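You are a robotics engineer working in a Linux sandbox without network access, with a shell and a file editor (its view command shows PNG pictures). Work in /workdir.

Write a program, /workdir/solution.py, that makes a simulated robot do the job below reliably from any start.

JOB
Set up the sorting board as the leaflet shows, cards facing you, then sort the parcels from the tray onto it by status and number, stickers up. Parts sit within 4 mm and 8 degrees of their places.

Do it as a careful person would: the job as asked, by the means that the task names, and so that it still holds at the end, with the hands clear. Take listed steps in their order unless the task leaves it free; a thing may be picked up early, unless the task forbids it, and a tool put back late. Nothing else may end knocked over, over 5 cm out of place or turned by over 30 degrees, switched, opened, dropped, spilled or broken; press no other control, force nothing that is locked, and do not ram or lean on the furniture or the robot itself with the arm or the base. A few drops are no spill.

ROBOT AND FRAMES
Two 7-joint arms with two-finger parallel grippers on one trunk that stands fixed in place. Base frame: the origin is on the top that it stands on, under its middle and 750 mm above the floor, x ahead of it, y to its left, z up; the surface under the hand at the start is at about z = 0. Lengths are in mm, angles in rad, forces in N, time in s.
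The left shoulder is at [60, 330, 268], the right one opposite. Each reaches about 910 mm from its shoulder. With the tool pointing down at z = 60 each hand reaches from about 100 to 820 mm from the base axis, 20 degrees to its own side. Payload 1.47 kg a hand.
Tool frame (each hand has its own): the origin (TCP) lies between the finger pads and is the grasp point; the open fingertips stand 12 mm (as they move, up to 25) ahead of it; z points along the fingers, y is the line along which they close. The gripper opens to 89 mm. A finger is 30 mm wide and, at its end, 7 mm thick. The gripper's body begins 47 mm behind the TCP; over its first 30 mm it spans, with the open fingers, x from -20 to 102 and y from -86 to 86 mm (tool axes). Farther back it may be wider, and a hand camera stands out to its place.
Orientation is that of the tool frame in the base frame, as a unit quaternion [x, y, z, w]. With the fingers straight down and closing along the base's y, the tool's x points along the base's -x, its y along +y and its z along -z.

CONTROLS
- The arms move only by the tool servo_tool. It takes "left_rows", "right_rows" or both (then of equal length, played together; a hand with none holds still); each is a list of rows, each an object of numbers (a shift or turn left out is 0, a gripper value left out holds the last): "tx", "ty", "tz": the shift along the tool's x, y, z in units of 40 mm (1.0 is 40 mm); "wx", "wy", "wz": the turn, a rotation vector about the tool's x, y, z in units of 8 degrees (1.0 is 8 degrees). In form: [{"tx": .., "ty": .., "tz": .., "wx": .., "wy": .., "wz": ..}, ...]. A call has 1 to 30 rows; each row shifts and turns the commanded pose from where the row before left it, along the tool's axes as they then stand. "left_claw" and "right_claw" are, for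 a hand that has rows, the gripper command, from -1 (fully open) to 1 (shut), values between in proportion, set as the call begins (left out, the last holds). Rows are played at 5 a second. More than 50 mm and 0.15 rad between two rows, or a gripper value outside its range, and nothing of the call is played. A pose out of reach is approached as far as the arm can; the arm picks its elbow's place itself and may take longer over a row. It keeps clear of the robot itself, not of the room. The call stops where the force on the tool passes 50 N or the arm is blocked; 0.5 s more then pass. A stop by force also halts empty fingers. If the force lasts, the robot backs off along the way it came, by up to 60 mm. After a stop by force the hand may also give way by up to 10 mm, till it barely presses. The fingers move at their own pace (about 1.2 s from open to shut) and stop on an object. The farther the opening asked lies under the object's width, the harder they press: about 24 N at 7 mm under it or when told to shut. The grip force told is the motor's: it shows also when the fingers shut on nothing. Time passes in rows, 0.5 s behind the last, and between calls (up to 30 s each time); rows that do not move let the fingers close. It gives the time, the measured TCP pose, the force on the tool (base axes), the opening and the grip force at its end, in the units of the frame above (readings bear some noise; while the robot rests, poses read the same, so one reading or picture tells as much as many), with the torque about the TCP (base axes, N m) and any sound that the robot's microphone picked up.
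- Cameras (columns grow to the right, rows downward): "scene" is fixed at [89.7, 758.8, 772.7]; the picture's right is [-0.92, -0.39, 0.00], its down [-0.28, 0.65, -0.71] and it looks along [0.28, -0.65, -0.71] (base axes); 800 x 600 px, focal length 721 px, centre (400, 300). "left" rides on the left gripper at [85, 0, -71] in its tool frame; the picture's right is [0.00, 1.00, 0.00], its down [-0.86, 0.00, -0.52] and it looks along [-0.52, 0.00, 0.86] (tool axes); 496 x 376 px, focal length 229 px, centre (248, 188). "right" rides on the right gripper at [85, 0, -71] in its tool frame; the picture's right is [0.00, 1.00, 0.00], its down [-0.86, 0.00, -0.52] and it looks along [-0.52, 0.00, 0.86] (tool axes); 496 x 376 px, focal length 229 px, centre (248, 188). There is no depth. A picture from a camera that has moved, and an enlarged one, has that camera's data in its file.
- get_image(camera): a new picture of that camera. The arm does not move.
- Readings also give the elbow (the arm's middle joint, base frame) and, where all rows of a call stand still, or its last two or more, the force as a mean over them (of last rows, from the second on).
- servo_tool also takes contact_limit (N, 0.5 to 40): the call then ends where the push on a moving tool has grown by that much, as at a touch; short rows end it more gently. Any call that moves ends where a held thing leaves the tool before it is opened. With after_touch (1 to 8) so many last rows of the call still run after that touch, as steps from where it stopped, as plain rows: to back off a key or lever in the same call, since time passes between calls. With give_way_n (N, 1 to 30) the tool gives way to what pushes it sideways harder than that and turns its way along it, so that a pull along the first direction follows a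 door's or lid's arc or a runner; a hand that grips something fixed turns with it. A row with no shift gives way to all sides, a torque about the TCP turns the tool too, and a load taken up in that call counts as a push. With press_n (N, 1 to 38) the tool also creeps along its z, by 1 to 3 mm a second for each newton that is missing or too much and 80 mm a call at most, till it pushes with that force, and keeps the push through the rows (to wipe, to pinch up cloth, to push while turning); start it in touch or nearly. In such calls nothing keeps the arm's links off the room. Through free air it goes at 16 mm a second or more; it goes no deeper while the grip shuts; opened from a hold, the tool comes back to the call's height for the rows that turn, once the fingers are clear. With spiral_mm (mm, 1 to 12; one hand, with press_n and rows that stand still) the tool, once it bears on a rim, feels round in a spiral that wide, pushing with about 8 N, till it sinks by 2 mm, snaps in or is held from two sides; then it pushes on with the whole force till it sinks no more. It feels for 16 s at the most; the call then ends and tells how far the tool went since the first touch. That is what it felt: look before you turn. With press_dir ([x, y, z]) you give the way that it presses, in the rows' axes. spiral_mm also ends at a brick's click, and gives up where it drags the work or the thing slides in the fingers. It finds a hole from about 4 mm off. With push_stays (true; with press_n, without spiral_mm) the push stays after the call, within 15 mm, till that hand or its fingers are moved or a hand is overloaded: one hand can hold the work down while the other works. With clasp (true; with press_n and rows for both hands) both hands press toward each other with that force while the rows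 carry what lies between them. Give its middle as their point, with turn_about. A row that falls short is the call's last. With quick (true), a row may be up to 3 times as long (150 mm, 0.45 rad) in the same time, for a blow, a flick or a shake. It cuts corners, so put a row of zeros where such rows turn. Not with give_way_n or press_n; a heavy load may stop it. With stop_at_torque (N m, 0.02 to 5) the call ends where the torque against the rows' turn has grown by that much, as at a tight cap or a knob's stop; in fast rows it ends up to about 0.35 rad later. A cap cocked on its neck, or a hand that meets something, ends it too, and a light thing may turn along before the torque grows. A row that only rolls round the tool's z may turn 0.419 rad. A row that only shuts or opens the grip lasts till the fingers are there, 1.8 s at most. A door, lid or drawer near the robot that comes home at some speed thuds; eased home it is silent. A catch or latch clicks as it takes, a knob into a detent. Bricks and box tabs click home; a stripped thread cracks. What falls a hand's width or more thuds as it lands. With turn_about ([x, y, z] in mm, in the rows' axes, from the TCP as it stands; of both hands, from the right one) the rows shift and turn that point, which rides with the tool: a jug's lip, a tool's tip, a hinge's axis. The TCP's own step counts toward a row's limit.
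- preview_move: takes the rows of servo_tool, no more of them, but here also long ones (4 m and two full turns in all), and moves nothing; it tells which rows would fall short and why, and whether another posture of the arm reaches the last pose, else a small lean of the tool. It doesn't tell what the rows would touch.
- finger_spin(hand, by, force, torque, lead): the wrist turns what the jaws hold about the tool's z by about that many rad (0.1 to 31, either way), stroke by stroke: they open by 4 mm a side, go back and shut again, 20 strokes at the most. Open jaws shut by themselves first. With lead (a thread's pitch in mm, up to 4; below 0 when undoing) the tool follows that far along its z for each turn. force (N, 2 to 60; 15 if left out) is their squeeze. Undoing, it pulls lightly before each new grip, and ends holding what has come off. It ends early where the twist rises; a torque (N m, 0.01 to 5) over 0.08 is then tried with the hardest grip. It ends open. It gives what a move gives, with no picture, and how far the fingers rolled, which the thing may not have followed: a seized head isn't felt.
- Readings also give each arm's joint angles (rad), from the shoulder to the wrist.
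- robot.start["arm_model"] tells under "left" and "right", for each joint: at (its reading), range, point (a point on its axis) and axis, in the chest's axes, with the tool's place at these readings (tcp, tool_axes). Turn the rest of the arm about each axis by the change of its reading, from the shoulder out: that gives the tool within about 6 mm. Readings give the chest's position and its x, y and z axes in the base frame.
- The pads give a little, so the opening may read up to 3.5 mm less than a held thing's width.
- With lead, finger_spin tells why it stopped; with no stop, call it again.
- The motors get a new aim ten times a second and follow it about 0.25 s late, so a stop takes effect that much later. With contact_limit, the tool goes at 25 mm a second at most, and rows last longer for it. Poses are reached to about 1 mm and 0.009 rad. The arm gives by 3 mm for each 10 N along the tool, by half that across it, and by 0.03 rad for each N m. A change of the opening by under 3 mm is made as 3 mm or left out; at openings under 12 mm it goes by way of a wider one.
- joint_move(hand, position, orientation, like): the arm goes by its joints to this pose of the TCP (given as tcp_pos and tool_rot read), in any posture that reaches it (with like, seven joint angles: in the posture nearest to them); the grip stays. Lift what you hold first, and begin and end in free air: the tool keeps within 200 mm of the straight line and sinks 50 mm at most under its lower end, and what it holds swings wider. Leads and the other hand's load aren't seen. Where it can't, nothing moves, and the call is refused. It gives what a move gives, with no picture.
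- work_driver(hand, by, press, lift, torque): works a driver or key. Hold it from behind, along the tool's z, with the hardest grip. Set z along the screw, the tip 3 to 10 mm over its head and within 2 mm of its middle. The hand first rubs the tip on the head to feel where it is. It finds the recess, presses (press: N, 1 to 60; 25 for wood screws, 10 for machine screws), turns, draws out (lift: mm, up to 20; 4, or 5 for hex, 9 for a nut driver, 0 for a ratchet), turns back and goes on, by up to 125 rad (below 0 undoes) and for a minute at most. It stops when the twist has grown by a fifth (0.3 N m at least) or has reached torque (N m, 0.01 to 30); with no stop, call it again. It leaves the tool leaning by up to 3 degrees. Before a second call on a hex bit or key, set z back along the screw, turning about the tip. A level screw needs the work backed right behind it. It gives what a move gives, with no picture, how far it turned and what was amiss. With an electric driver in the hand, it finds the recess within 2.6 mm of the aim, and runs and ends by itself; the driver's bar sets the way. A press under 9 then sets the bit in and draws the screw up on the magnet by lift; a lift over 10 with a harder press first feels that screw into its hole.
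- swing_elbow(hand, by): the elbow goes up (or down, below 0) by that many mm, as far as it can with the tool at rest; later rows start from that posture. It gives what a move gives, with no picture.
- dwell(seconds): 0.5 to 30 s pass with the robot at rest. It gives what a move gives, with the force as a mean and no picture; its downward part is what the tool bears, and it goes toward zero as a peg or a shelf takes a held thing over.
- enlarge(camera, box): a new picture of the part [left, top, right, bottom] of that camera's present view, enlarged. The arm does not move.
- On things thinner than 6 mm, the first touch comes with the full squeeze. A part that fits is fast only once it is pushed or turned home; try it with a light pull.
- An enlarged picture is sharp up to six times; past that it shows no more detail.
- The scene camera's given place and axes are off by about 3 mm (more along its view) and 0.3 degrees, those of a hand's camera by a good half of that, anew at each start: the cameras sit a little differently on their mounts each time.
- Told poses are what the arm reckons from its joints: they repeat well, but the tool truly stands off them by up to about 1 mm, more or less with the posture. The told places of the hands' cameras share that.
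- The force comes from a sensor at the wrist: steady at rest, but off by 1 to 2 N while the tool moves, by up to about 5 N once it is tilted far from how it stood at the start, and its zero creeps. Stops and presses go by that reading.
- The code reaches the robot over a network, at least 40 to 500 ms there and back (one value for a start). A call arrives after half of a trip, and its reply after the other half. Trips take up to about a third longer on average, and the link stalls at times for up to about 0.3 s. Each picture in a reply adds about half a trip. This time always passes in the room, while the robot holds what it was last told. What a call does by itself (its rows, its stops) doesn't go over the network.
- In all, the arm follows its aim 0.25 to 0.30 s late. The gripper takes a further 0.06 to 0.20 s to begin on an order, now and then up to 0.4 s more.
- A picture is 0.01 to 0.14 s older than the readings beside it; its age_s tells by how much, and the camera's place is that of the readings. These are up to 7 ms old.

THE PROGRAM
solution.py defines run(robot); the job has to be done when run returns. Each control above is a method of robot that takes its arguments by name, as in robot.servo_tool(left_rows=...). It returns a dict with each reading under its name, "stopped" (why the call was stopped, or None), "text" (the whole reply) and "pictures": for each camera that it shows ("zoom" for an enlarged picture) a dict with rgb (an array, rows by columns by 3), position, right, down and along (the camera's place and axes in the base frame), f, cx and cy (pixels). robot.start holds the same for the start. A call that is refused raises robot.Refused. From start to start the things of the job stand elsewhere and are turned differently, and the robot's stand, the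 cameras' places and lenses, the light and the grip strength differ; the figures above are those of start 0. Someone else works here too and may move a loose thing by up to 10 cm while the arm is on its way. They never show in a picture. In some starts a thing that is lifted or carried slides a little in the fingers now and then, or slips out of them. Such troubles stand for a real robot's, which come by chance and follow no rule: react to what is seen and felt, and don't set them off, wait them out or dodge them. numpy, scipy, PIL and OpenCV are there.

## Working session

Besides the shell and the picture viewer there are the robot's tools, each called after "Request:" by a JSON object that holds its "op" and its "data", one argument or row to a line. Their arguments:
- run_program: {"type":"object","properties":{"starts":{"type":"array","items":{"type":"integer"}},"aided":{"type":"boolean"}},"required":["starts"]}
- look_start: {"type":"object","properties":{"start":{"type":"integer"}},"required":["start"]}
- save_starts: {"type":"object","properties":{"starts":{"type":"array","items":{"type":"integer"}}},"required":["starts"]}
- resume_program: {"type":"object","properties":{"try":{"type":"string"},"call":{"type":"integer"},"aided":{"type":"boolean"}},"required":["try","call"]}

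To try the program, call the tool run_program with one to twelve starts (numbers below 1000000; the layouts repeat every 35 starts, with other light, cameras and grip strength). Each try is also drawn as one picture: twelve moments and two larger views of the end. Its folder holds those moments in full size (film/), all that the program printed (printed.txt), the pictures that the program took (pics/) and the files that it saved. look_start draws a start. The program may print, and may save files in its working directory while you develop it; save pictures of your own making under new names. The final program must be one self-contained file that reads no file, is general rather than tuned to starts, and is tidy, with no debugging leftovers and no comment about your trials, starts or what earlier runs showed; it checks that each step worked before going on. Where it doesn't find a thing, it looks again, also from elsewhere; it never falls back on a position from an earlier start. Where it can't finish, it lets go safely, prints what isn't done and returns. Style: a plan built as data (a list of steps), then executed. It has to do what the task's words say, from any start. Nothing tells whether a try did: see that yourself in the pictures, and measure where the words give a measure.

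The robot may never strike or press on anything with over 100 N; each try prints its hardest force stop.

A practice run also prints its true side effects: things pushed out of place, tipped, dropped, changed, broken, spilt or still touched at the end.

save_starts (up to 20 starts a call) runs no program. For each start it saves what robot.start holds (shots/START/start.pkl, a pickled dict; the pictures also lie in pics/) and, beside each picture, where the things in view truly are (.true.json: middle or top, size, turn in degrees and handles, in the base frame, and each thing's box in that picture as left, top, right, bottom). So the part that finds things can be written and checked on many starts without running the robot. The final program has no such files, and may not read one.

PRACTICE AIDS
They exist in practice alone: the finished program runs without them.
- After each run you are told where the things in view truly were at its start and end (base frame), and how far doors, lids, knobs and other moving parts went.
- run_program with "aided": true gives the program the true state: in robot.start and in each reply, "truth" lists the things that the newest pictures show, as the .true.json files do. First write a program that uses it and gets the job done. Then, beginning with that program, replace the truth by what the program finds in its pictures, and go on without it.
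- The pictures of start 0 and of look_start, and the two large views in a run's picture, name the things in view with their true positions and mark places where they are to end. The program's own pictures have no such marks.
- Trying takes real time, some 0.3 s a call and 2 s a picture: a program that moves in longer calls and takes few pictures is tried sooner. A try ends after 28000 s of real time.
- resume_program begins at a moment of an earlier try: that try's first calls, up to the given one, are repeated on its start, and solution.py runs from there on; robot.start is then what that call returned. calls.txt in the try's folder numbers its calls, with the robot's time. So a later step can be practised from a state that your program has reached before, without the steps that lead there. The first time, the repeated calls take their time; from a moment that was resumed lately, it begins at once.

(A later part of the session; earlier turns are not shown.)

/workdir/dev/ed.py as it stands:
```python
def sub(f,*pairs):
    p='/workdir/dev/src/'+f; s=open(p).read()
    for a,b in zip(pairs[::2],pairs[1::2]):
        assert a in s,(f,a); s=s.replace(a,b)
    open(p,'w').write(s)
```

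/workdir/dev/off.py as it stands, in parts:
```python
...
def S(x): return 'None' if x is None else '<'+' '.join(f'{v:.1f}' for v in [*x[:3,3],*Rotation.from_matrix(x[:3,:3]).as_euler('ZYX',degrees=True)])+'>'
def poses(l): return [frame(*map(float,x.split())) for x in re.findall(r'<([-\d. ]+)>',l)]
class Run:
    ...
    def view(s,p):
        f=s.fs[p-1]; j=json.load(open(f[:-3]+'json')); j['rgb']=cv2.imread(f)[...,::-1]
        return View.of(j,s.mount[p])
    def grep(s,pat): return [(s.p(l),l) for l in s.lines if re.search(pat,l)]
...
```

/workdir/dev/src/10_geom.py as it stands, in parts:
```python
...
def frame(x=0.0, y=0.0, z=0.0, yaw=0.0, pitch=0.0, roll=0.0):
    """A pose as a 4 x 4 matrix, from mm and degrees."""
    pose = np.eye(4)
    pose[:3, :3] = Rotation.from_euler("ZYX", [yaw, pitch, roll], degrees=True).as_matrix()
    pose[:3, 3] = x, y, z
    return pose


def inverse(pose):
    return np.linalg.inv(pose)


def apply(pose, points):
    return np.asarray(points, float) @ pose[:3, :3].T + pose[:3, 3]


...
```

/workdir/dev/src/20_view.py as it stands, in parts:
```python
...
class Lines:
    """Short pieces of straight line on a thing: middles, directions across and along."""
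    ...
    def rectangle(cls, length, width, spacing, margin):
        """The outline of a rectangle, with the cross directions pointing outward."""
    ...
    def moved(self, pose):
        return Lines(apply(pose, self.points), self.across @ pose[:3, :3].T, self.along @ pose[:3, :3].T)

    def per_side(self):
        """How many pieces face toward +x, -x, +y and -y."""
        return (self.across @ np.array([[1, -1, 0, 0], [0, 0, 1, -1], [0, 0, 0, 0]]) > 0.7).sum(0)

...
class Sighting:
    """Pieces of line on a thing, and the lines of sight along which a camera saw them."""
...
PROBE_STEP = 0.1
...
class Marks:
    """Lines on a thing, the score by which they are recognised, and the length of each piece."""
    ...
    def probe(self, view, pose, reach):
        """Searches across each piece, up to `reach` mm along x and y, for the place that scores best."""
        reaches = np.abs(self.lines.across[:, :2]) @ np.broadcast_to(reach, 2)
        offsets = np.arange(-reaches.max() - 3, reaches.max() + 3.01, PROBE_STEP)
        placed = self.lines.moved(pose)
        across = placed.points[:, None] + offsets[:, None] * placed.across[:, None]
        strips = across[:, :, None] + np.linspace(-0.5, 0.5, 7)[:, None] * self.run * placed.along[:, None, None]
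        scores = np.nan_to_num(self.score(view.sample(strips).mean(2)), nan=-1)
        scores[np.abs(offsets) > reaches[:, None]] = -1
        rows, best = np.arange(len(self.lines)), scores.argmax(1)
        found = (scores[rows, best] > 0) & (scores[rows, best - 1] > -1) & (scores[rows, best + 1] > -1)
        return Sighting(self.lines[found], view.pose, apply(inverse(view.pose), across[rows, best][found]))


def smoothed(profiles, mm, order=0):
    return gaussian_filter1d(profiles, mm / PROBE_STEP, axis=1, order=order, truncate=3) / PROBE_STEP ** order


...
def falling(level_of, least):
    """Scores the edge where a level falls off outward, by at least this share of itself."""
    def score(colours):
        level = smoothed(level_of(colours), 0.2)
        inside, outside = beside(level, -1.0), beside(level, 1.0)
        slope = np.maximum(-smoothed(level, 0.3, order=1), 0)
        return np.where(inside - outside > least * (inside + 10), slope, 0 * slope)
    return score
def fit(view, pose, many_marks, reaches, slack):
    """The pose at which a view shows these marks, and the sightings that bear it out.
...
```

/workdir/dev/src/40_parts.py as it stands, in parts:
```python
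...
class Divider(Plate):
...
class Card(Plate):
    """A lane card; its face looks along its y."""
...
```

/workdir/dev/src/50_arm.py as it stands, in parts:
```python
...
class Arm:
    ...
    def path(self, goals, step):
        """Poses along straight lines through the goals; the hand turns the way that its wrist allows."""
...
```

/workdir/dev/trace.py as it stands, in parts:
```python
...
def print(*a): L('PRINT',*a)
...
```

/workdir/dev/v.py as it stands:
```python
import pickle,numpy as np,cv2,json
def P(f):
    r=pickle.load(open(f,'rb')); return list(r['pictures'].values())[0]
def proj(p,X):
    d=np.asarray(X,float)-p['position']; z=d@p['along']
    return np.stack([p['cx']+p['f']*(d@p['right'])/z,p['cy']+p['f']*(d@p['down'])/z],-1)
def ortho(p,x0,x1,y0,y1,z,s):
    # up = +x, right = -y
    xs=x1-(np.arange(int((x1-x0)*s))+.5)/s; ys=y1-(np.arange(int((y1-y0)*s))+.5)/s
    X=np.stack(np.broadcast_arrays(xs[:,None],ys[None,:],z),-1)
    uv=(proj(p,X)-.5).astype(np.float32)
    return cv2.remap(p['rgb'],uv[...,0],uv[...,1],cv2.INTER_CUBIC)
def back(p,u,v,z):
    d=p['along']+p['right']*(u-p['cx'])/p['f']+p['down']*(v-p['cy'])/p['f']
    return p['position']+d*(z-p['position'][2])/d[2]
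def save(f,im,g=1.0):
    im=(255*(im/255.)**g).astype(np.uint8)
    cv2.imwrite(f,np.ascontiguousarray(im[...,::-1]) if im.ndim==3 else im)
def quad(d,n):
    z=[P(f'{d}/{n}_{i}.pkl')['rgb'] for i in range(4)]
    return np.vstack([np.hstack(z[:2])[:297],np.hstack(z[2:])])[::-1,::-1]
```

View /workdir/dev/a.png

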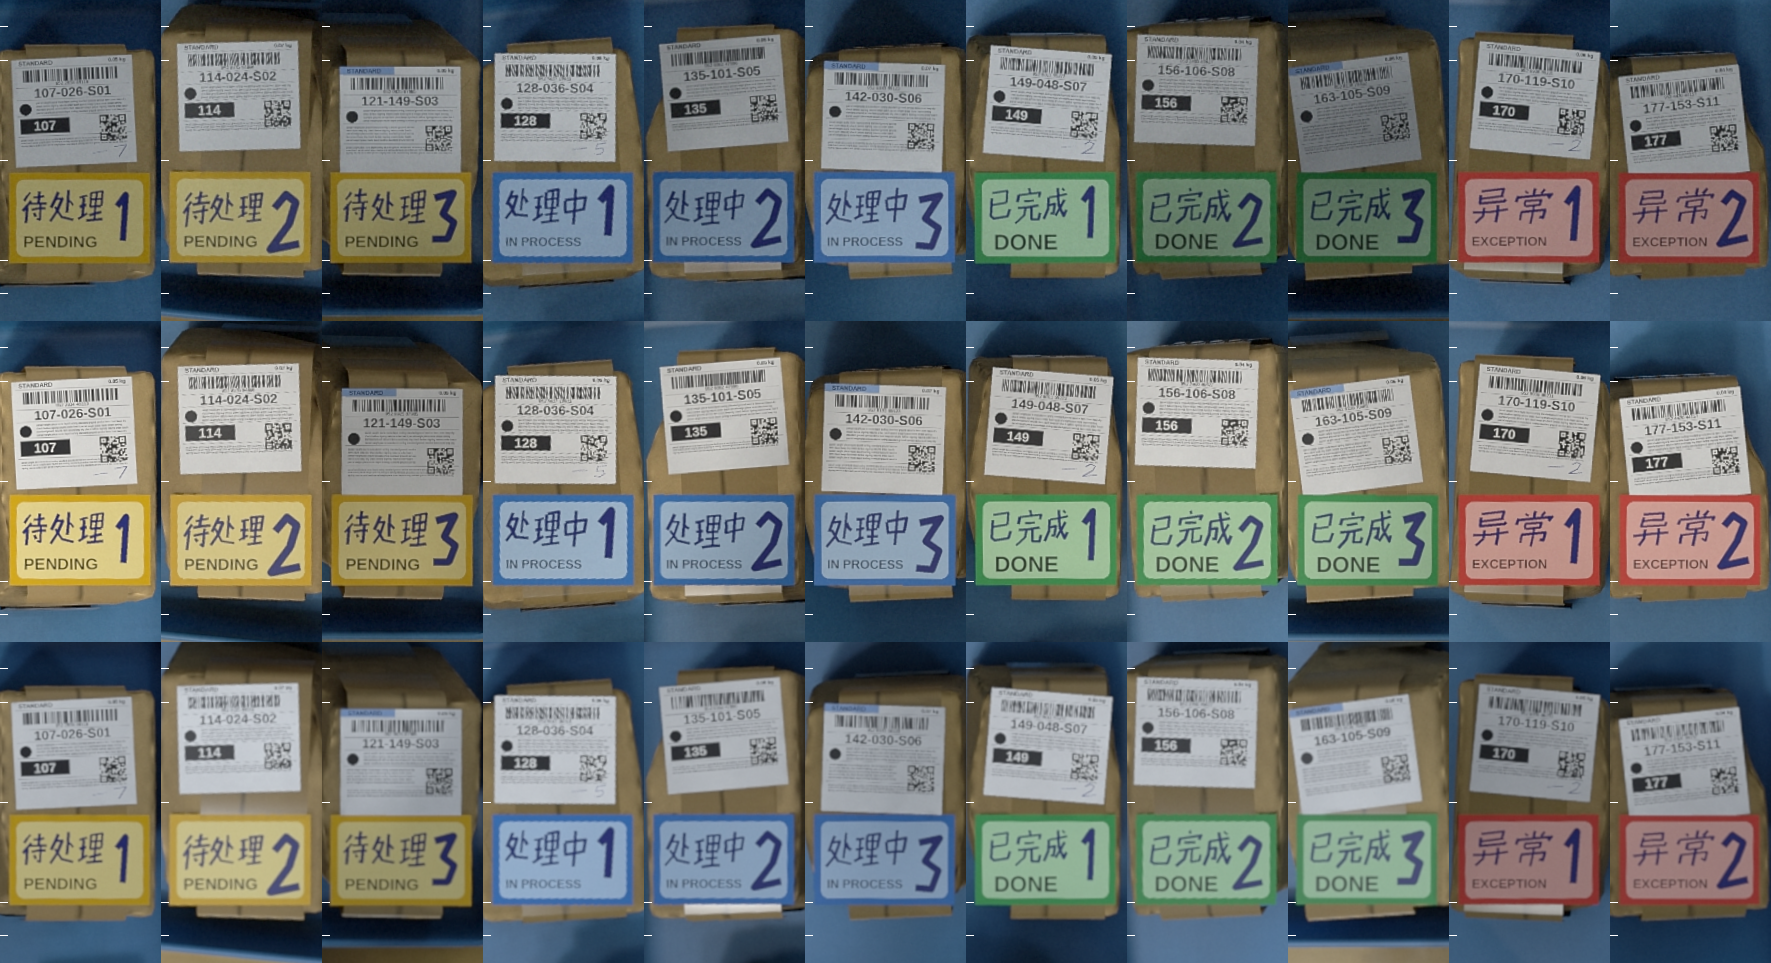

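```bash
cd /workdir && python3 - <<'E'
import sys; sys.path.insert(0,'dev')
from ed import sub
sub('20_view.py','''        slope = np.maximum(-smoothed(level, 0.3, order=1), 0)
''','''        slope = np.linalg.norm(smoothed(colours, 0.2, order=1), axis=-1) * (smoothed(level, 0.2, order=1) < 0)
''','''        return Sighting(self.lines[found], view.pose, apply(inverse(view.pose), across[rows, best][found]))
''','''        before, peak, after = (scores[rows, best + shift] for shift in (-1, 0, 1))
        found = (peak > 0) & (before > -1) & (after > -1)
        fraction = 0.5 * (after - before) / (2 * peak - before - after + 1e-9)
        points = across[rows, best] + PROBE_STEP * fraction[:, None] * placed.across
        return Sighting(self.lines[found], view.pose, apply(inverse(view.pose), points[found]))
''','''        found = (scores[rows, best] > 0) & (scores[rows, best - 1] > -1) & (scores[rows, best + 1] > -1)
''','')
E
cat > dev/t3.py <<'E'
from off import *
def edge(colours): return np.linalg.norm(smoothed(colours, 0.2, order=1), axis=-1)/(colours.mean((1,2))[:,None]*0+1)-8
ims=[]
for d in ('011_start8','012_start0','012_start3','012_start25','012_start29'):
    R=Run(d)
    for p,l in R.grep(r'in_hand .*(divider|card)'):
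        held=poses(l)[0]; H=R.hand[p]
        if held[0,0]<0: held=held@frame(yaw=180)
        kind='divider' if 'divider' in l else 'card'
        T=[np.array(t.split('TRUTH')[1].split()[2:7],float) for q,t in R.grep('TRUTH \w+ '+kind) if q<=p]
        T=[t for t in T if t[2]>80][-1]
        part=Divider() if kind=='divider' else Card(l.split()[4])
        tr=apply(inverse(H),T[:3]+[0,0,part.height/2])
        if kind=='divider':
            v=R.view(p); m=Marks(Lines.rectangle(278,5,4,1.6),falling(paleness,.08),2); x=m.lines.points[:,0]+held[0,3]
            out=[]
            for sel in (x>20,(x>20)|(x<-25)):
                q,s=fit(v,H@held,[replace(m,lines=m.lines[sel])],((12,1.5),.6),(8,1,8,.3,4,.01)); out+=[S(inverse(H)@q),s[0].lines.per_side()]
            print(d[4:],tr[[0,2]],T[4],*out)
        else:
            v=R.view(p-1); m=part.marks; x=m.lines.points[:,0]+held[0,3]
            foot=Lines.rectangle(80,5,3,1.6); foot=foot[foot.across[:,0]>.5].moved(frame(z=-70))
            q,s=fit(v,H@held,[replace(m,lines=m.lines[(x>20)|(x<-39)],score=falling(part.level,.1)),Marks(foot,falling(paleness,.1),2)],((10,1.5),1.5),(8,1,8,.3,4,.01))
            print(d[4:],part.colour[0],tr[[0,2]],T[4],S(inverse(H)@q),s[0].lines.per_side(),len(s[1].lines))
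E
python3 dev/t3.py 2>&1 | grep -v Warn
```

```text
  T=[np.array(t.split('TRUTH')[1].split()[2:7],float) for q,t in R.grep('TRUTH \w+ '+kind) if q<=p]
start8 [-58.21  -3.8 ] 0.0 <-56.4 0.4 0.1 0.2 5.2 0.3> [3 0 7 6] <-56.9 0.5 -11.6 0.1 -1.2 0.3> [ 3  0 33 30]
start8 [-57.73  -1.1 ] 0.0 <-50.6 0.4 -2.1 0.2 0.3 -0.2> [ 3  0 13  2] <-50.1 0.5 -15.7 0.3 -1.9 -0.2> [ 3  0 42 34]
start8 [-58.86  -0.6 ] 0.0 <-56.0 -0.2 3.6 0.4 6.9 -0.1> [ 3  0  9 10] <-56.8 0.2 -4.4 0.1 2.5 -0.1> [ 3  0 28 26]
start8 [-58.94  -1.6 ] 0.0 <-56.3 0.0 5.2 0.2 -2.4 0.0> [ 3  0 15  0] <-56.7 -0.1 4.6 0.4 2.5 0.0> [ 3  0 25  1]
start8 [-57.66  -1.5 ] 0.0 <-56.3 -0.0 -1.7 0.4 2.9 0.0> [ 3  0 15 14] <-56.4 0.5 -5.7 0.1 0.8 0.0> [ 3  0 34 34]
start8 y [-0.1 -0.3] 0.0 <-0.3 -0.6 1.0 0.0 0.0 0.1> [3 3 6 6] 3
start8 b [-0.29 -0.5 ] 0.0 <0.7 -0.3 0.6 -0.2 -0.2 -0.3> [3 3 6 6] 3
start8 b [ 13.06 -48.15] 26.0 <1.6 -0.3 9.0 0.2 -2.5 0.1> [3 0 6 6] 0
start8 g [-0.2  0.1] 0.0 <-0.0 -0.2 0.8 -0.2 -0.7 -0.2> [3 3 6 6] 3
start8 r [-0.3 -1. ] 0.0 <0.7 -0.2 1.6 -0.2 0.2 -0.2> [3 3 6 6] 3
start8 r [ 12.11 -46.42] 12.0 <3.5 -0.5 4.6 0.1 -11.1 -0.3> [3 3 6 6] 0
start0 [-59.01   1.6 ] 0.0 <-56.2 0.1 8.1 -0.3 7.2 0.0> [3 0 7 3] <-56.8 0.4 -7.8 -0.4 -2.9 0.0> [ 3  0 28 27]
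start0 [-57.9   2.1] 0.0 <-56.7 0.3 -0.1 -0.3 2.2 0.1> [ 3  0 14 12] <-56.8 0.4 -2.2 -0.3 1.2 0.1> [ 3  0 31 29]
start0 [-58.54   1.09] 0.0 <-56.6 0.1 -1.3 -0.1 2.9 -0.2> [3 0 8 8] <-56.8 0.3 -6.6 -0.3 0.2 -0.2> [ 3  0 28 28]
start0 [-58.63   0.4 ] 0.0 <-57.0 0.2 -6.1 -0.2 2.7 -0.0> [ 3  0 10 10] <-57.1 0.5 -10.3 -0.3 0.9 -0.0> [ 3  0 32 33]
start0 [-57.75   1.6 ] 0.0 <-56.6 0.6 0.6 -0.3 3.8 0.3> [ 3  0 14 12] <-56.9 0.6 -4.7 -0.3 1.4 0.3> [ 3  0 29 32]
start0 y [1.44 2.22] 0.0 <0.7 0.6 1.7 0.0 0.0 0.2> [3 3 6 5] 3
start0 b [1.48 2.5 ] 0.0 <0.4 0.4 1.9 -0.1 0.0 -0.0> [3 3 6 5] 3
start0 g [1.75 2.8 ] 1.0 <1.2 0.5 1.3 0.2 0.3 -0.0> [3 3 6 6] 3
start0 r [-0.38  1.5 ] 0.0 <-0.6 -1.0 0.9 0.0 -0.8 -0.2> [3 3 6 5] 3
start0 r [-5.    9.21] 12.0 <2.0 0.5 -1.3 -0.0 -6.3 -0.0> [3 0 6 6] 1
start3 [-59.51  -0.72] 0.0 <-56.5 -0.5 3.6 0.2 5.6 0.0> [3 0 8 8] <-57.2 0.2 -10.8 -0.2 1.2 0.0> [ 3  0 34 33]
start3 [-58.51  -0.9 ] 0.0 <-56.1 -0.1 2.6 -0.1 3.7 0.0> [ 3  0 15 13] <-56.4 0.2 -7.4 -0.2 -0.5 0.0> [ 3  0 42 40]
start3 [-58.6   -1.61] 0.0 <-56.6 0.0 1.0 -0.1 2.5 0.0> [3 0 5 6] <-56.8 0.3 -4.4 -0.2 0.5 0.0> [ 3  0 29 30]
start3 [-57.9   -0.91] 1.0 <-56.4 -0.0 2.1 -0.1 3.3 -0.5> [ 3  0 15 14] <-56.6 0.3 -6.6 -0.2 -0.5 -0.5> [ 3  0 41 39]
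start3 [-58.7  -0.3] 0.0 <-56.6 0.2 3.2 -0.1 4.4 0.1> [ 3  0 14 14] <-56.9 0.3 -6.3 -0.1 -0.0 0.1> [ 3  0 39 39]
start3 y [0.31 0.3 ] 0.0 <-0.2 -0.6 1.7 -0.1 -0.2 0.0> [3 3 6 6] 3
start3 b [0.6 0.7] 0.0 <0.5 -1.1 1.8 -0.1 0.0 -0.1> [3 3 5 6] 3
start3 g [2.01 2.99] 0.0 <2.1 -0.7 4.1 -0.1 0.1 -0.2> [3 3 6 6] 3
start3 g [ 17.21 -52.15] 47.0 <3.6 -0.7 11.7 -0.1 -1.0 -0.3> [3 0 6 6] 0
start3 r [ 0.3 -1.1] 0.0 <0.9 -0.9 3.0 0.1 0.1 0.1> [3 2 6 6] 3
start25 [-58.5   1.3] 0.0 <-57.0 -1.2 -12.1 0.0 0.0 0.2> [ 3  0 14 15] <-56.9 -1.0 -13.8 -0.1 -1.0 0.2> [ 3  0 38 39]
start25 [-58.41   0.6 ] 0.0 <-56.2 -0.8 -5.0 -0.1 4.2 0.1> [ 3  0 12 15] <-56.2 -1.0 -6.1 -0.1 4.6 0.1> [ 3  0 28 31]
start25 [-59.42   3.3 ] 1.0 <-56.8 -0.8 -0.9 0.0 1.2 -0.2> [ 3  0 13 12] <-56.8 -0.9 -6.8 0.0 -1.4 -0.2> [ 3  0 33 31]
start25 y [1.2 1.7] 0.0 <0.1 -0.5 1.4 -0.7 -0.1 0.0> [3 3 6 4] 3
start25 b [1.31 1.9 ] 0.0 <0.8 -0.9 1.4 -0.1 -0.1 0.1> [3 3 6 6] 3
start25 g [2.7 4.2] 0.0 <1.1 -0.6 3.6 0.1 -0.4 -0.1> [3 3 6 6] 3
start25 g [14.69  5.63] 12.0 <3.8 -0.4 6.0 -0.2 -5.5 -0.2> [3 0 6 6] 0
start25 r [0.5 2.3] 0.0 <-0.1 -0.3 1.4 -0.1 -0.3 0.0> [3 3 7 7] 3
start29 [-57.62  -4.7 ] 4.0 <-50.1 0.7 -10.5 0.2 -1.3 0.2> [ 3  0 13 12] <-50.0 0.7 -14.1 0.2 -3.0 0.2> [ 3  0 44 46]
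start29 [-58.22   1.69] 0.0 <-57.7 1.1 -2.2 -0.1 2.0 0.3> [ 3  0 15 15] <-57.7 1.2 -8.3 -0.1 -0.9 0.3> [ 3  0 40 39]
start29 [-58.19   2.2 ] 0.0 <-57.9 0.9 0.7 -0.1 3.6 -0.3> [ 3  0 12 12] <-57.8 0.5 1.9 0.1 4.3 -0.3> [ 3  0 27 28]
start29 [-58.18   1.9 ] 0.0 <-57.7 0.8 2.9 0.1 5.2 0.2> [ 3  0 11 10] <-58.3 1.1 -7.4 -0.1 0.3 0.2> [ 3  0 30 29]
start29 [-58.18   1.3 ] 0.0 <-58.3 1.1 -6.5 -0.1 1.3 -0.1> [ 3  0 15 15] <-58.4 0.9 -8.1 -0.0 0.8 -0.1> [ 3  0 39 39]
start29 y [-0.99  1.7 ] 0.0 <-0.0 0.1 0.9 -0.2 -0.6 0.1> [3 3 6 5] 3
start29 y [ 8.94 -0.7 ] 12.0 <-1.3 0.0 -0.6 -0.0 -1.8 -0.0> [3 0 6 5] 0
start29 b [-0.41  3.  ] 0.0 <-0.1 -0.2 0.8 0.1 -0.1 0.2> [3 3 6 6] 3
start29 g [-0.73  5.19] 0.0 <-0.3 0.2 2.6 0.1 -0.7 0.1> [3 3 7 6] 3
start29 g [ 15.78 -54.78] 46.0 <9.2 0.5 2.4 -0.7 -19.3 0.3> [3 0 6 6] 0
start29 r [-0.53  2.7 ] 0.0 <0.1 0.2 0.8 0.2 -0.5 0.2> [3 3 6 6] 3
```

```bash
cd /workdir && wc -l dev/src/*.py dev/*.py && cat dev/mk.sh && cat dev/src/00_head.py dev/src/05_const.py dev/src/10_geom.py
```

```text
   15 dev/src/00_head.py
   18 dev/src/05_const.py
   45 dev/src/10_geom.py
  229 dev/src/20_view.py
   54 dev/src/30_board.py
  120 dev/src/40_parts.py
  145 dev/src/50_arm.py
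  222 dev/src/60_job.py
   62 dev/cal1.py
    5 dev/ed.py
   24 dev/held.py
   33 dev/lib0.py
    8 dev/list.py
   18 dev/meas1.py
   25 dev/meas2.py
   15 dev/mont.py
   24 dev/off.py
    8 dev/pics.py
    8 dev/slides.py
   24 dev/t1.py
   20 dev/t2.py
   24 dev/t3.py
   20 dev/t_reach.py
   31 dev/t_survey.py
   63 dev/trace.py
   21 dev/v.py
 1281 total
#!/bin/bash
cd /workdir; cat dev/src/*.py "$@" > solution.py; python3 -m py_compile solution.py && wc -l solution.py
"""Sets up the sorting board and sorts the parcels onto it."""

from dataclasses import dataclass, replace
from itertools import product
from typing import Callable

import cv2
import numpy as np
from scipy.ndimage import gaussian_filter1d
from scipy.optimize import least_squares
from scipy.spatial.transform import Rotation


class Trouble(Exception):
    """Something didn't go as it should."""


# ---------------------------------------------------------------- the kit (mm)

# The board's frame lies under its middle, with x toward the card rail.
MAT_Z = 14.3
BOX = (77.0, 59.0)
ROW_X = (72.0, -12.0, -96.0)
LANE_Y = (150.0, 50.0, -50.0, -150.0)
DIVIDER_X, DIVIDER_Y = -11.8, (200.0, 100.0, 0.0, -100.0, -200.0)
CARD_X = 145.0
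RAIL_Z = 32.0
RACK_Z = 8.0
STICKER = (23.1, 38.2)
HUES = {"yellow": 47, "blue": 215, "green": 135, "red": 0}
DIGITS = (((0.3, 0.2), (0.62, 0.0), (0.5, 1.0)),
          ((0.1, 0.25), (0.4, 0.0), (0.8, 0.05), (0.92, 0.3), (0.0, 1.0), (1.0, 0.98)),
          ((0.15, 0.05), (0.9, 0.0), (0.5, 0.42), (0.95, 0.65), (0.65, 0.98), (0.0, 0.95)))

# ---------------------------------------------------------------- poses

def frame(x=0.0, y=0.0, z=0.0, yaw=0.0, pitch=0.0, roll=0.0):
    """A pose as a 4 x 4 matrix, from mm and degrees."""
    pose = np.eye(4)
    pose[:3, :3] = Rotation.from_euler("ZYX", [yaw, pitch, roll], degrees=True).as_matrix()
    pose[:3, 3] = x, y, z
    return pose


def inverse(pose):
    return np.linalg.inv(pose)


def apply(pose, points):
    return np.asarray(points, float) @ pose[:3, :3].T + pose[:3, 3]


def yaw_of(pose):
    """The heading of a pose, taken from its y axis so that pitch leaves it alone."""
    return np.degrees(np.arctan2(-pose[0, 1], pose[1, 1]))


def tilt_of(pose):
    return np.degrees(np.arccos(np.clip(pose[2, 2], -1, 1)))


def wrap(degrees):
    return (degrees + 180) % 360 - 180


def gap(a, b):
    """How far two poses lie apart: mm and degrees."""
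    turn = Rotation.from_matrix(a[:3, :3].T @ b[:3, :3]).magnitude()
    return np.linalg.norm(a[:3, 3] - b[:3, 3]), np.degrees(turn)


def at_height(pose, z):
    return frame(z=z - pose[2, 3]) @ pose


def grid(xs, ys, z=0.0):
    return np.stack(np.broadcast_arrays(np.asarray(xs)[:, None], np.asarray(ys)[None, :], z), -1)
```

```bash
cd /workdir && cat dev/src/20_view.py dev/src/30_board.py
```

```text
# ---------------------------------------------------------------- pictures

@dataclass
class View:
    """A picture with the pose (axes right, down, along) and the lens of its camera."""
    rgb: np.ndarray
    pose: np.ndarray
    f: float
    centre: np.ndarray

    @classmethod
    def of(cls, picture, mount=np.eye(4)):
        pose = frame(*picture["position"])
        axes = np.column_stack([picture["right"], picture["down"], picture["along"]])
        pose[:3, :3] = Rotation.from_matrix(axes).as_matrix()
        rgb = np.asarray(picture["rgb"], np.float32)
        return cls(rgb, pose @ mount, picture["f"], np.array([picture["cx"], picture["cy"]]))

    @property
    def origin(self):
        return self.pose[:3, 3]

    def project(self, points):
        local = apply(inverse(self.pose), points)
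        return self.centre + self.f * local[..., :2] / np.maximum(local[..., 2:], 1.0)

    def sample(self, points):
        """The colours seen toward these points; NaN outside the picture."""
        pixels = np.clip(self.project(points) - 0.5, -99, 9999).astype(np.float32)
        flat = pixels.reshape(len(pixels), -1, 2)
        colours = cv2.remap(self.rgb, flat, None, cv2.INTER_LINEAR, borderValue=(np.nan,) * 3)
        return colours.reshape(*pixels.shape[:-1], 3)

    def cast(self, points, plane):
        """Where the lines of sight through these points meet the xy plane of a pose."""
        rays = np.asarray(points) - self.origin
        return self.origin + rays * ((plane[:3, 3] - self.origin) @ plane[:3, 2] / (rays @ plane[:3, 2]))[..., None]


class Chart:
    """A view redrawn to scale on the xy plane of a pose: rows run along x, columns along y."""

    def __init__(self, view, plane, half_x, half_y, pitch):
        self.plane, self.pitch, self.corner = plane, pitch, -np.array([half_x, half_y], float)
        points = grid(np.arange(-half_x, half_x + 1e-6, pitch), np.arange(-half_y, half_y + 1e-6, pitch))
        colours = view.sample(apply(plane, points))
        self.seen = np.isfinite(colours[..., 0])
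        self.rgb = np.nan_to_num(colours)

    def pose_at(self, row, column, yaw=0.0):
        return self.plane @ frame(*(self.corner + self.pitch * np.array([row, column])), yaw=yaw)

    def blobs(self, mask, least_area):
        """Each patch of a mask as a rectangle: pose (x lengthwise), length, width, how full it is."""
        for contour in cv2.findContours(mask.astype(np.uint8), cv2.RETR_LIST, cv2.CHAIN_APPROX_SIMPLE)[0]:
            if -cv2.contourArea(contour, oriented=True) * self.pitch ** 2 < least_area:
                continue
            corners = cv2.boxPoints(cv2.minAreaRect(contour))[:, ::-1]
            short, long = sorted((corners[1] - corners[0], corners[2] - corners[1]), key=np.linalg.norm)
            length, width = np.linalg.norm(long), np.linalg.norm(short)
            pose = self.pose_at(*corners.mean(0), np.degrees(np.arctan2(long[1], long[0])))
            full = cv2.contourArea(cv2.convexHull(contour)) / (length * width)
            yield pose, (length + 1) * self.pitch, (width + 1) * self.pitch, full

    def rectangles(self, level, lengths, widths, fullness):
        """The rectangles of a size within these bounds in which a level stands above its surroundings."""
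        level = np.log(cv2.GaussianBlur(level, (0, 0), 0.7) + 12)
        groups = []
        for threshold in np.arange(level.min() + 0.05, level.max(), 0.07):
            for pose, length, width, full in self.blobs(level > threshold, 0.4 * lengths[0] * widths[0]):
                if lengths[0] < length < lengths[1] and widths[0] < width < widths[1] and full > fullness:
                    group = next((g for g in groups if gap(g[0], pose)[0] < 15), None)
                    if group is None:
                        groups.append([pose])
                    else:
                        group.append(pose)
        return [group[len(group) // 2] for group in groups]


def paleness(rgb):
    """High on white and pastel, low on dark or strong colours."""
    return rgb.min(-1)


def tint(rgb, colour):
    """How strongly this colour shows; 0 on greys and on other hues."""
    plane = (rgb @ np.exp(2j * np.pi / 3 * np.arange(3))) * np.exp(-1j * np.radians(HUES[colour]))
    return np.maximum(plane.real - np.abs(plane.imag), 0)


def digit_scores(ink, width, height, stroke):
    """How well a 1, a 2 and a 3 of this size in pixels match somewhere in a chart of ink."""
    page = np.ascontiguousarray(ink[::-1, ::-1], np.float32)
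    size = np.array([width + 2.2 * stroke, height + 2 * stroke]).astype(int)
    scores = np.zeros(len(DIGITS))
    for (index, digit), wide, tall, slant in product(enumerate(DIGITS), (0.85, 1.1), (0.92, 1.04), (-0.1, 0, 0.1)):
        points = (np.array(digit) - 0.5) @ [[width * wide, 0], [height * slant, height * tall]] + size / 2
        stencil = np.zeros(size[::-1], np.float32)
        cv2.polylines(stencil, [np.round(points).astype(np.int32)], False, 1.0, stroke)
        stencil = cv2.GaussianBlur(stencil, (0, 0), stroke / 4)
        scores[index] = max(scores[index], cv2.matchTemplate(page, stencil, cv2.TM_CCOEFF_NORMED).max())
    return scores


@dataclass
class Lines:
    """Short pieces of straight line on a thing: middles, directions across and along."""
    points: np.ndarray
    across: np.ndarray
    along: np.ndarray

    @classmethod
    def rectangle(cls, length, width, spacing, margin):
        """The outline of a rectangle, with the cross directions pointing outward."""
        pieces = []
        for (out, side, half, span), sign in product(((0, 1, length / 2, width), (1, 0, width / 2, length)), (-1, 1)):
            across, along = sign * np.eye(3)[out], np.eye(3)[side]
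            end = max(span / 2 - margin, 0.5)
            pieces += [(across * half + along * at, across, along)
                       for at in np.linspace(-end, end, max(3, int(2 * end / spacing) + 1))]
        return cls(*map(np.array, zip(*pieces)))

    @classmethod
    def join(cls, many):
        return cls(*(np.concatenate(arrays) for arrays in zip(*((m.points, m.across, m.along) for m in many))))

    def moved(self, pose):
        return Lines(apply(pose, self.points), self.across @ pose[:3, :3].T, self.along @ pose[:3, :3].T)

    def per_side(self):
        """How many pieces face toward +x, -x, +y and -y."""
        return (self.across @ np.array([[1, -1, 0, 0], [0, 0, 1, -1], [0, 0, 0, 0]]) > 0.7).sum(0)

    def __getitem__(self, chosen):
        return Lines(self.points[chosen], self.across[chosen], self.along[chosen])

    def __len__(self):
        return len(self.points)


@dataclass
class Sighting:
    """Pieces of line on a thing, and the lines of sight along which a camera saw them."""
    lines: Lines
    camera: np.ndarray
    rays: np.ndarray

    def misses(self, pose, mount=np.eye(4)):
        """By how many mm each line of sight passes its line, were the thing at this pose."""
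        camera = inverse(pose) @ self.camera @ mount
        normals = np.cross(self.rays @ camera[:3, :3].T, self.lines.along)
        return ((self.lines.points - camera[:3, 3]) * normals).sum(1) / np.linalg.norm(normals, axis=1)

    def agreeing(self, pose, within):
        good = np.abs(self.misses(pose)) < within
        return Sighting(self.lines[good], self.camera, self.rays[good])


PROBE_STEP = 0.1


@dataclass
class Marks:
    """Lines on a thing, the score by which they are recognised, and the length of each piece."""
    lines: Lines
    score: Callable
    run: float

    def probe(self, view, pose, reach):
        """Searches across each piece, up to `reach` mm along x and y, for the place that scores best."""
        reaches = np.abs(self.lines.across[:, :2]) @ np.broadcast_to(reach, 2)
        offsets = np.arange(-reaches.max() - 3, reaches.max() + 3.01, PROBE_STEP)
        placed = self.lines.moved(pose)
        across = placed.points[:, None] + offsets[:, None] * placed.across[:, None]
        strips = across[:, :, None] + np.linspace(-0.5, 0.5, 7)[:, None] * self.run * placed.along[:, None, None]
        scores = np.nan_to_num(self.score(view.sample(strips).mean(2)), nan=-1)
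        scores[np.abs(offsets) > reaches[:, None]] = -1
        rows, best = np.arange(len(self.lines)), scores.argmax(1)
        before, peak, after = (scores[rows, best + shift] for shift in (-1, 0, 1))
        found = (peak > 0) & (before > -1) & (after > -1)
        fraction = 0.5 * (after - before) / (2 * peak - before - after + 1e-9)
        points = across[rows, best] + PROBE_STEP * fraction[:, None] * placed.across
        return Sighting(self.lines[found], view.pose, apply(inverse(view.pose), points[found]))


def smoothed(profiles, mm, order=0):
    return gaussian_filter1d(profiles, mm / PROBE_STEP, axis=1, order=order, truncate=3) / PROBE_STEP ** order


def beside(profiles, mm):
    return np.roll(profiles, -round(mm / PROBE_STEP), axis=1)


def white_line(colours):
    level = smoothed(np.log(colours.mean(-1) + 5), 0.5)
    before, after = beside(level, -2.5), beside(level, 2.5)
    height = level - (before + after) / 2
    return np.where(np.abs(before - after) < 0.7 * height, height - 0.1, -0.5)


def falling(level_of, least):
    """Scores the edge where a level falls off outward, by at least this share of itself."""
    def score(colours):
        level = smoothed(level_of(colours), 0.2)
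        inside, outside = beside(level, -1.0), beside(level, 1.0)
        slope = np.linalg.norm(smoothed(colours, 0.2, order=1), axis=-1) * (smoothed(level, 0.2, order=1) < 0)
        return np.where(inside - outside > least * (inside + 10), slope, 0 * slope)
    return score


def fit(view, pose, many_marks, reaches, slack):
    """The pose at which a view shows these marks, and the sightings that bear it out.

    The slack says how freely x, y, z, yaw, pitch and roll may differ from the pose expected.
    """
    slack, change = np.asarray(slack, float), np.zeros(6)

    def changed(by):
        return pose @ frame(*(by * slack))

    def errors(by):
        return np.concatenate([sighting.misses(changed(by)) for sighting in sightings] + [0.1 * by])

    for reach in reaches:
        sightings = [marks.probe(view, changed(change), reach) for marks in many_marks]
        for loss in ("soft_l1", "cauchy"):
            change = least_squares(errors, change, loss=loss, f_scale=0.3, max_nfev=25, xtol=1e-3, ftol=1e-4).x
    return changed(change), [sighting.agreeing(changed(change), 0.6) for sighting in sightings]


# ---------------------------------------------------------------- the board

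PRINT = Marks(Lines.join([Lines.rectangle(*BOX, 10, 9).moved(frame(x, y, MAT_Z)) for x in ROW_X for y in LANE_Y]),
              white_line, 8)
FLAT_ON_TABLE = (5, 5, 1, 1, 0.1, 0.1)


def search_board(view):
    """Looks for the printed boxes anywhere and at any heading; None if they aren't there."""
    chart = Chart(view, frame(*view.origin[:2], MAT_Z), 400, 450, 1.0)
    level = cv2.GaussianBlur(np.log(paleness(chart.rgb) + 12), (0, 0), 0.8)
    thin = cv2.morphologyEx(level, cv2.MORPH_TOPHAT, np.ones((6, 6)))
    grey = np.ptp(chart.rgb, axis=2) < 0.4 * chart.rgb.max(2)
    marks = cv2.GaussianBlur(np.clip(thin * grey, 0, 0.25), (0, 0), 2.0)[::3, ::3]
    guesses = []
    for yaw in np.arange(0, 180, 1.5):
        stencil = np.zeros((161, 161), np.float32)
        lines = PRINT.lines.moved(frame(240, 240, yaw=yaw) @ frame(-ROW_X[1]))
        points = np.concatenate([lines.points + at * lines.along for at in range(-5, 6)])
        np.add.at(stencil, tuple(np.round(points[:, :2].T / 3).astype(int)), 1)
        stencil = cv2.GaussianBlur(stencil, (0, 0), 0.6) - cv2.GaussianBlur(stencil, (0, 0), 4)
        _, score, _, (column, row) = cv2.minMaxLoc(cv2.filter2D(marks, -1, stencil / np.linalg.norm(stencil)))
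        guesses.append((score, chart.pose_at(3 * row, 3 * column, yaw) @ frame(-ROW_X[1], 0, -MAT_Z)))
    guess = max(guesses, key=lambda guess: guess[0])[1]
    board, (sighting,) = fit(view, guess, [PRINT], (3.4, 2.5, 1.0), FLAT_ON_TABLE)
    if len(sighting.lines) < 0.4 * len(PRINT.lines):
        return None
    turned = board @ frame(2 * ROW_X[1], yaw=180)
    return max((board, turned), key=lambda pose: numbering_match(view, pose))


def numbering_match(view, board):
    """How well the boxes read 1, 2, 3 from the card rail on, were the board at this pose."""
    return sum(digit_scores(paleness(Chart(view, board @ frame(x, y, MAT_Z), 24, 18, 1.0).rgb), 17, 29, 4)[row]
               for row, x in enumerate(ROW_X) for y in LANE_Y)


def camera_mount(views, board):
    """How a camera truly sits, relative to its told pose, from several views of the board."""
    sightings = [fit(view, board, [PRINT], (3.4, 2.5, 1.0), (5, 5, 3, 1, 0.5, 0.5))[1][0] for view in views]
    if min(len(sighting.lines) for sighting in sightings) < 25:
        raise Trouble("the board isn't where it was")
    slack = np.array([2, 2, 2, 0.3, 0.3, 0.3, 20, 20, 0.3, 5, 0.03, 0.03])

    def errors(change):
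        mount, moved = frame(*(change * slack)[:6]), board @ frame(*(change * slack)[6:])
        return np.concatenate([s.misses(moved, mount) / np.sqrt(len(s.lines)) for s in sightings] + [0.1 * change])

    result = least_squares(errors, np.zeros(12))
    if np.linalg.norm(result.fun[:-12]) > 0.6 * np.sqrt(len(views)):
        raise Trouble("the views of the board don't agree")
    return frame(*(result.x * slack)[:6])
```

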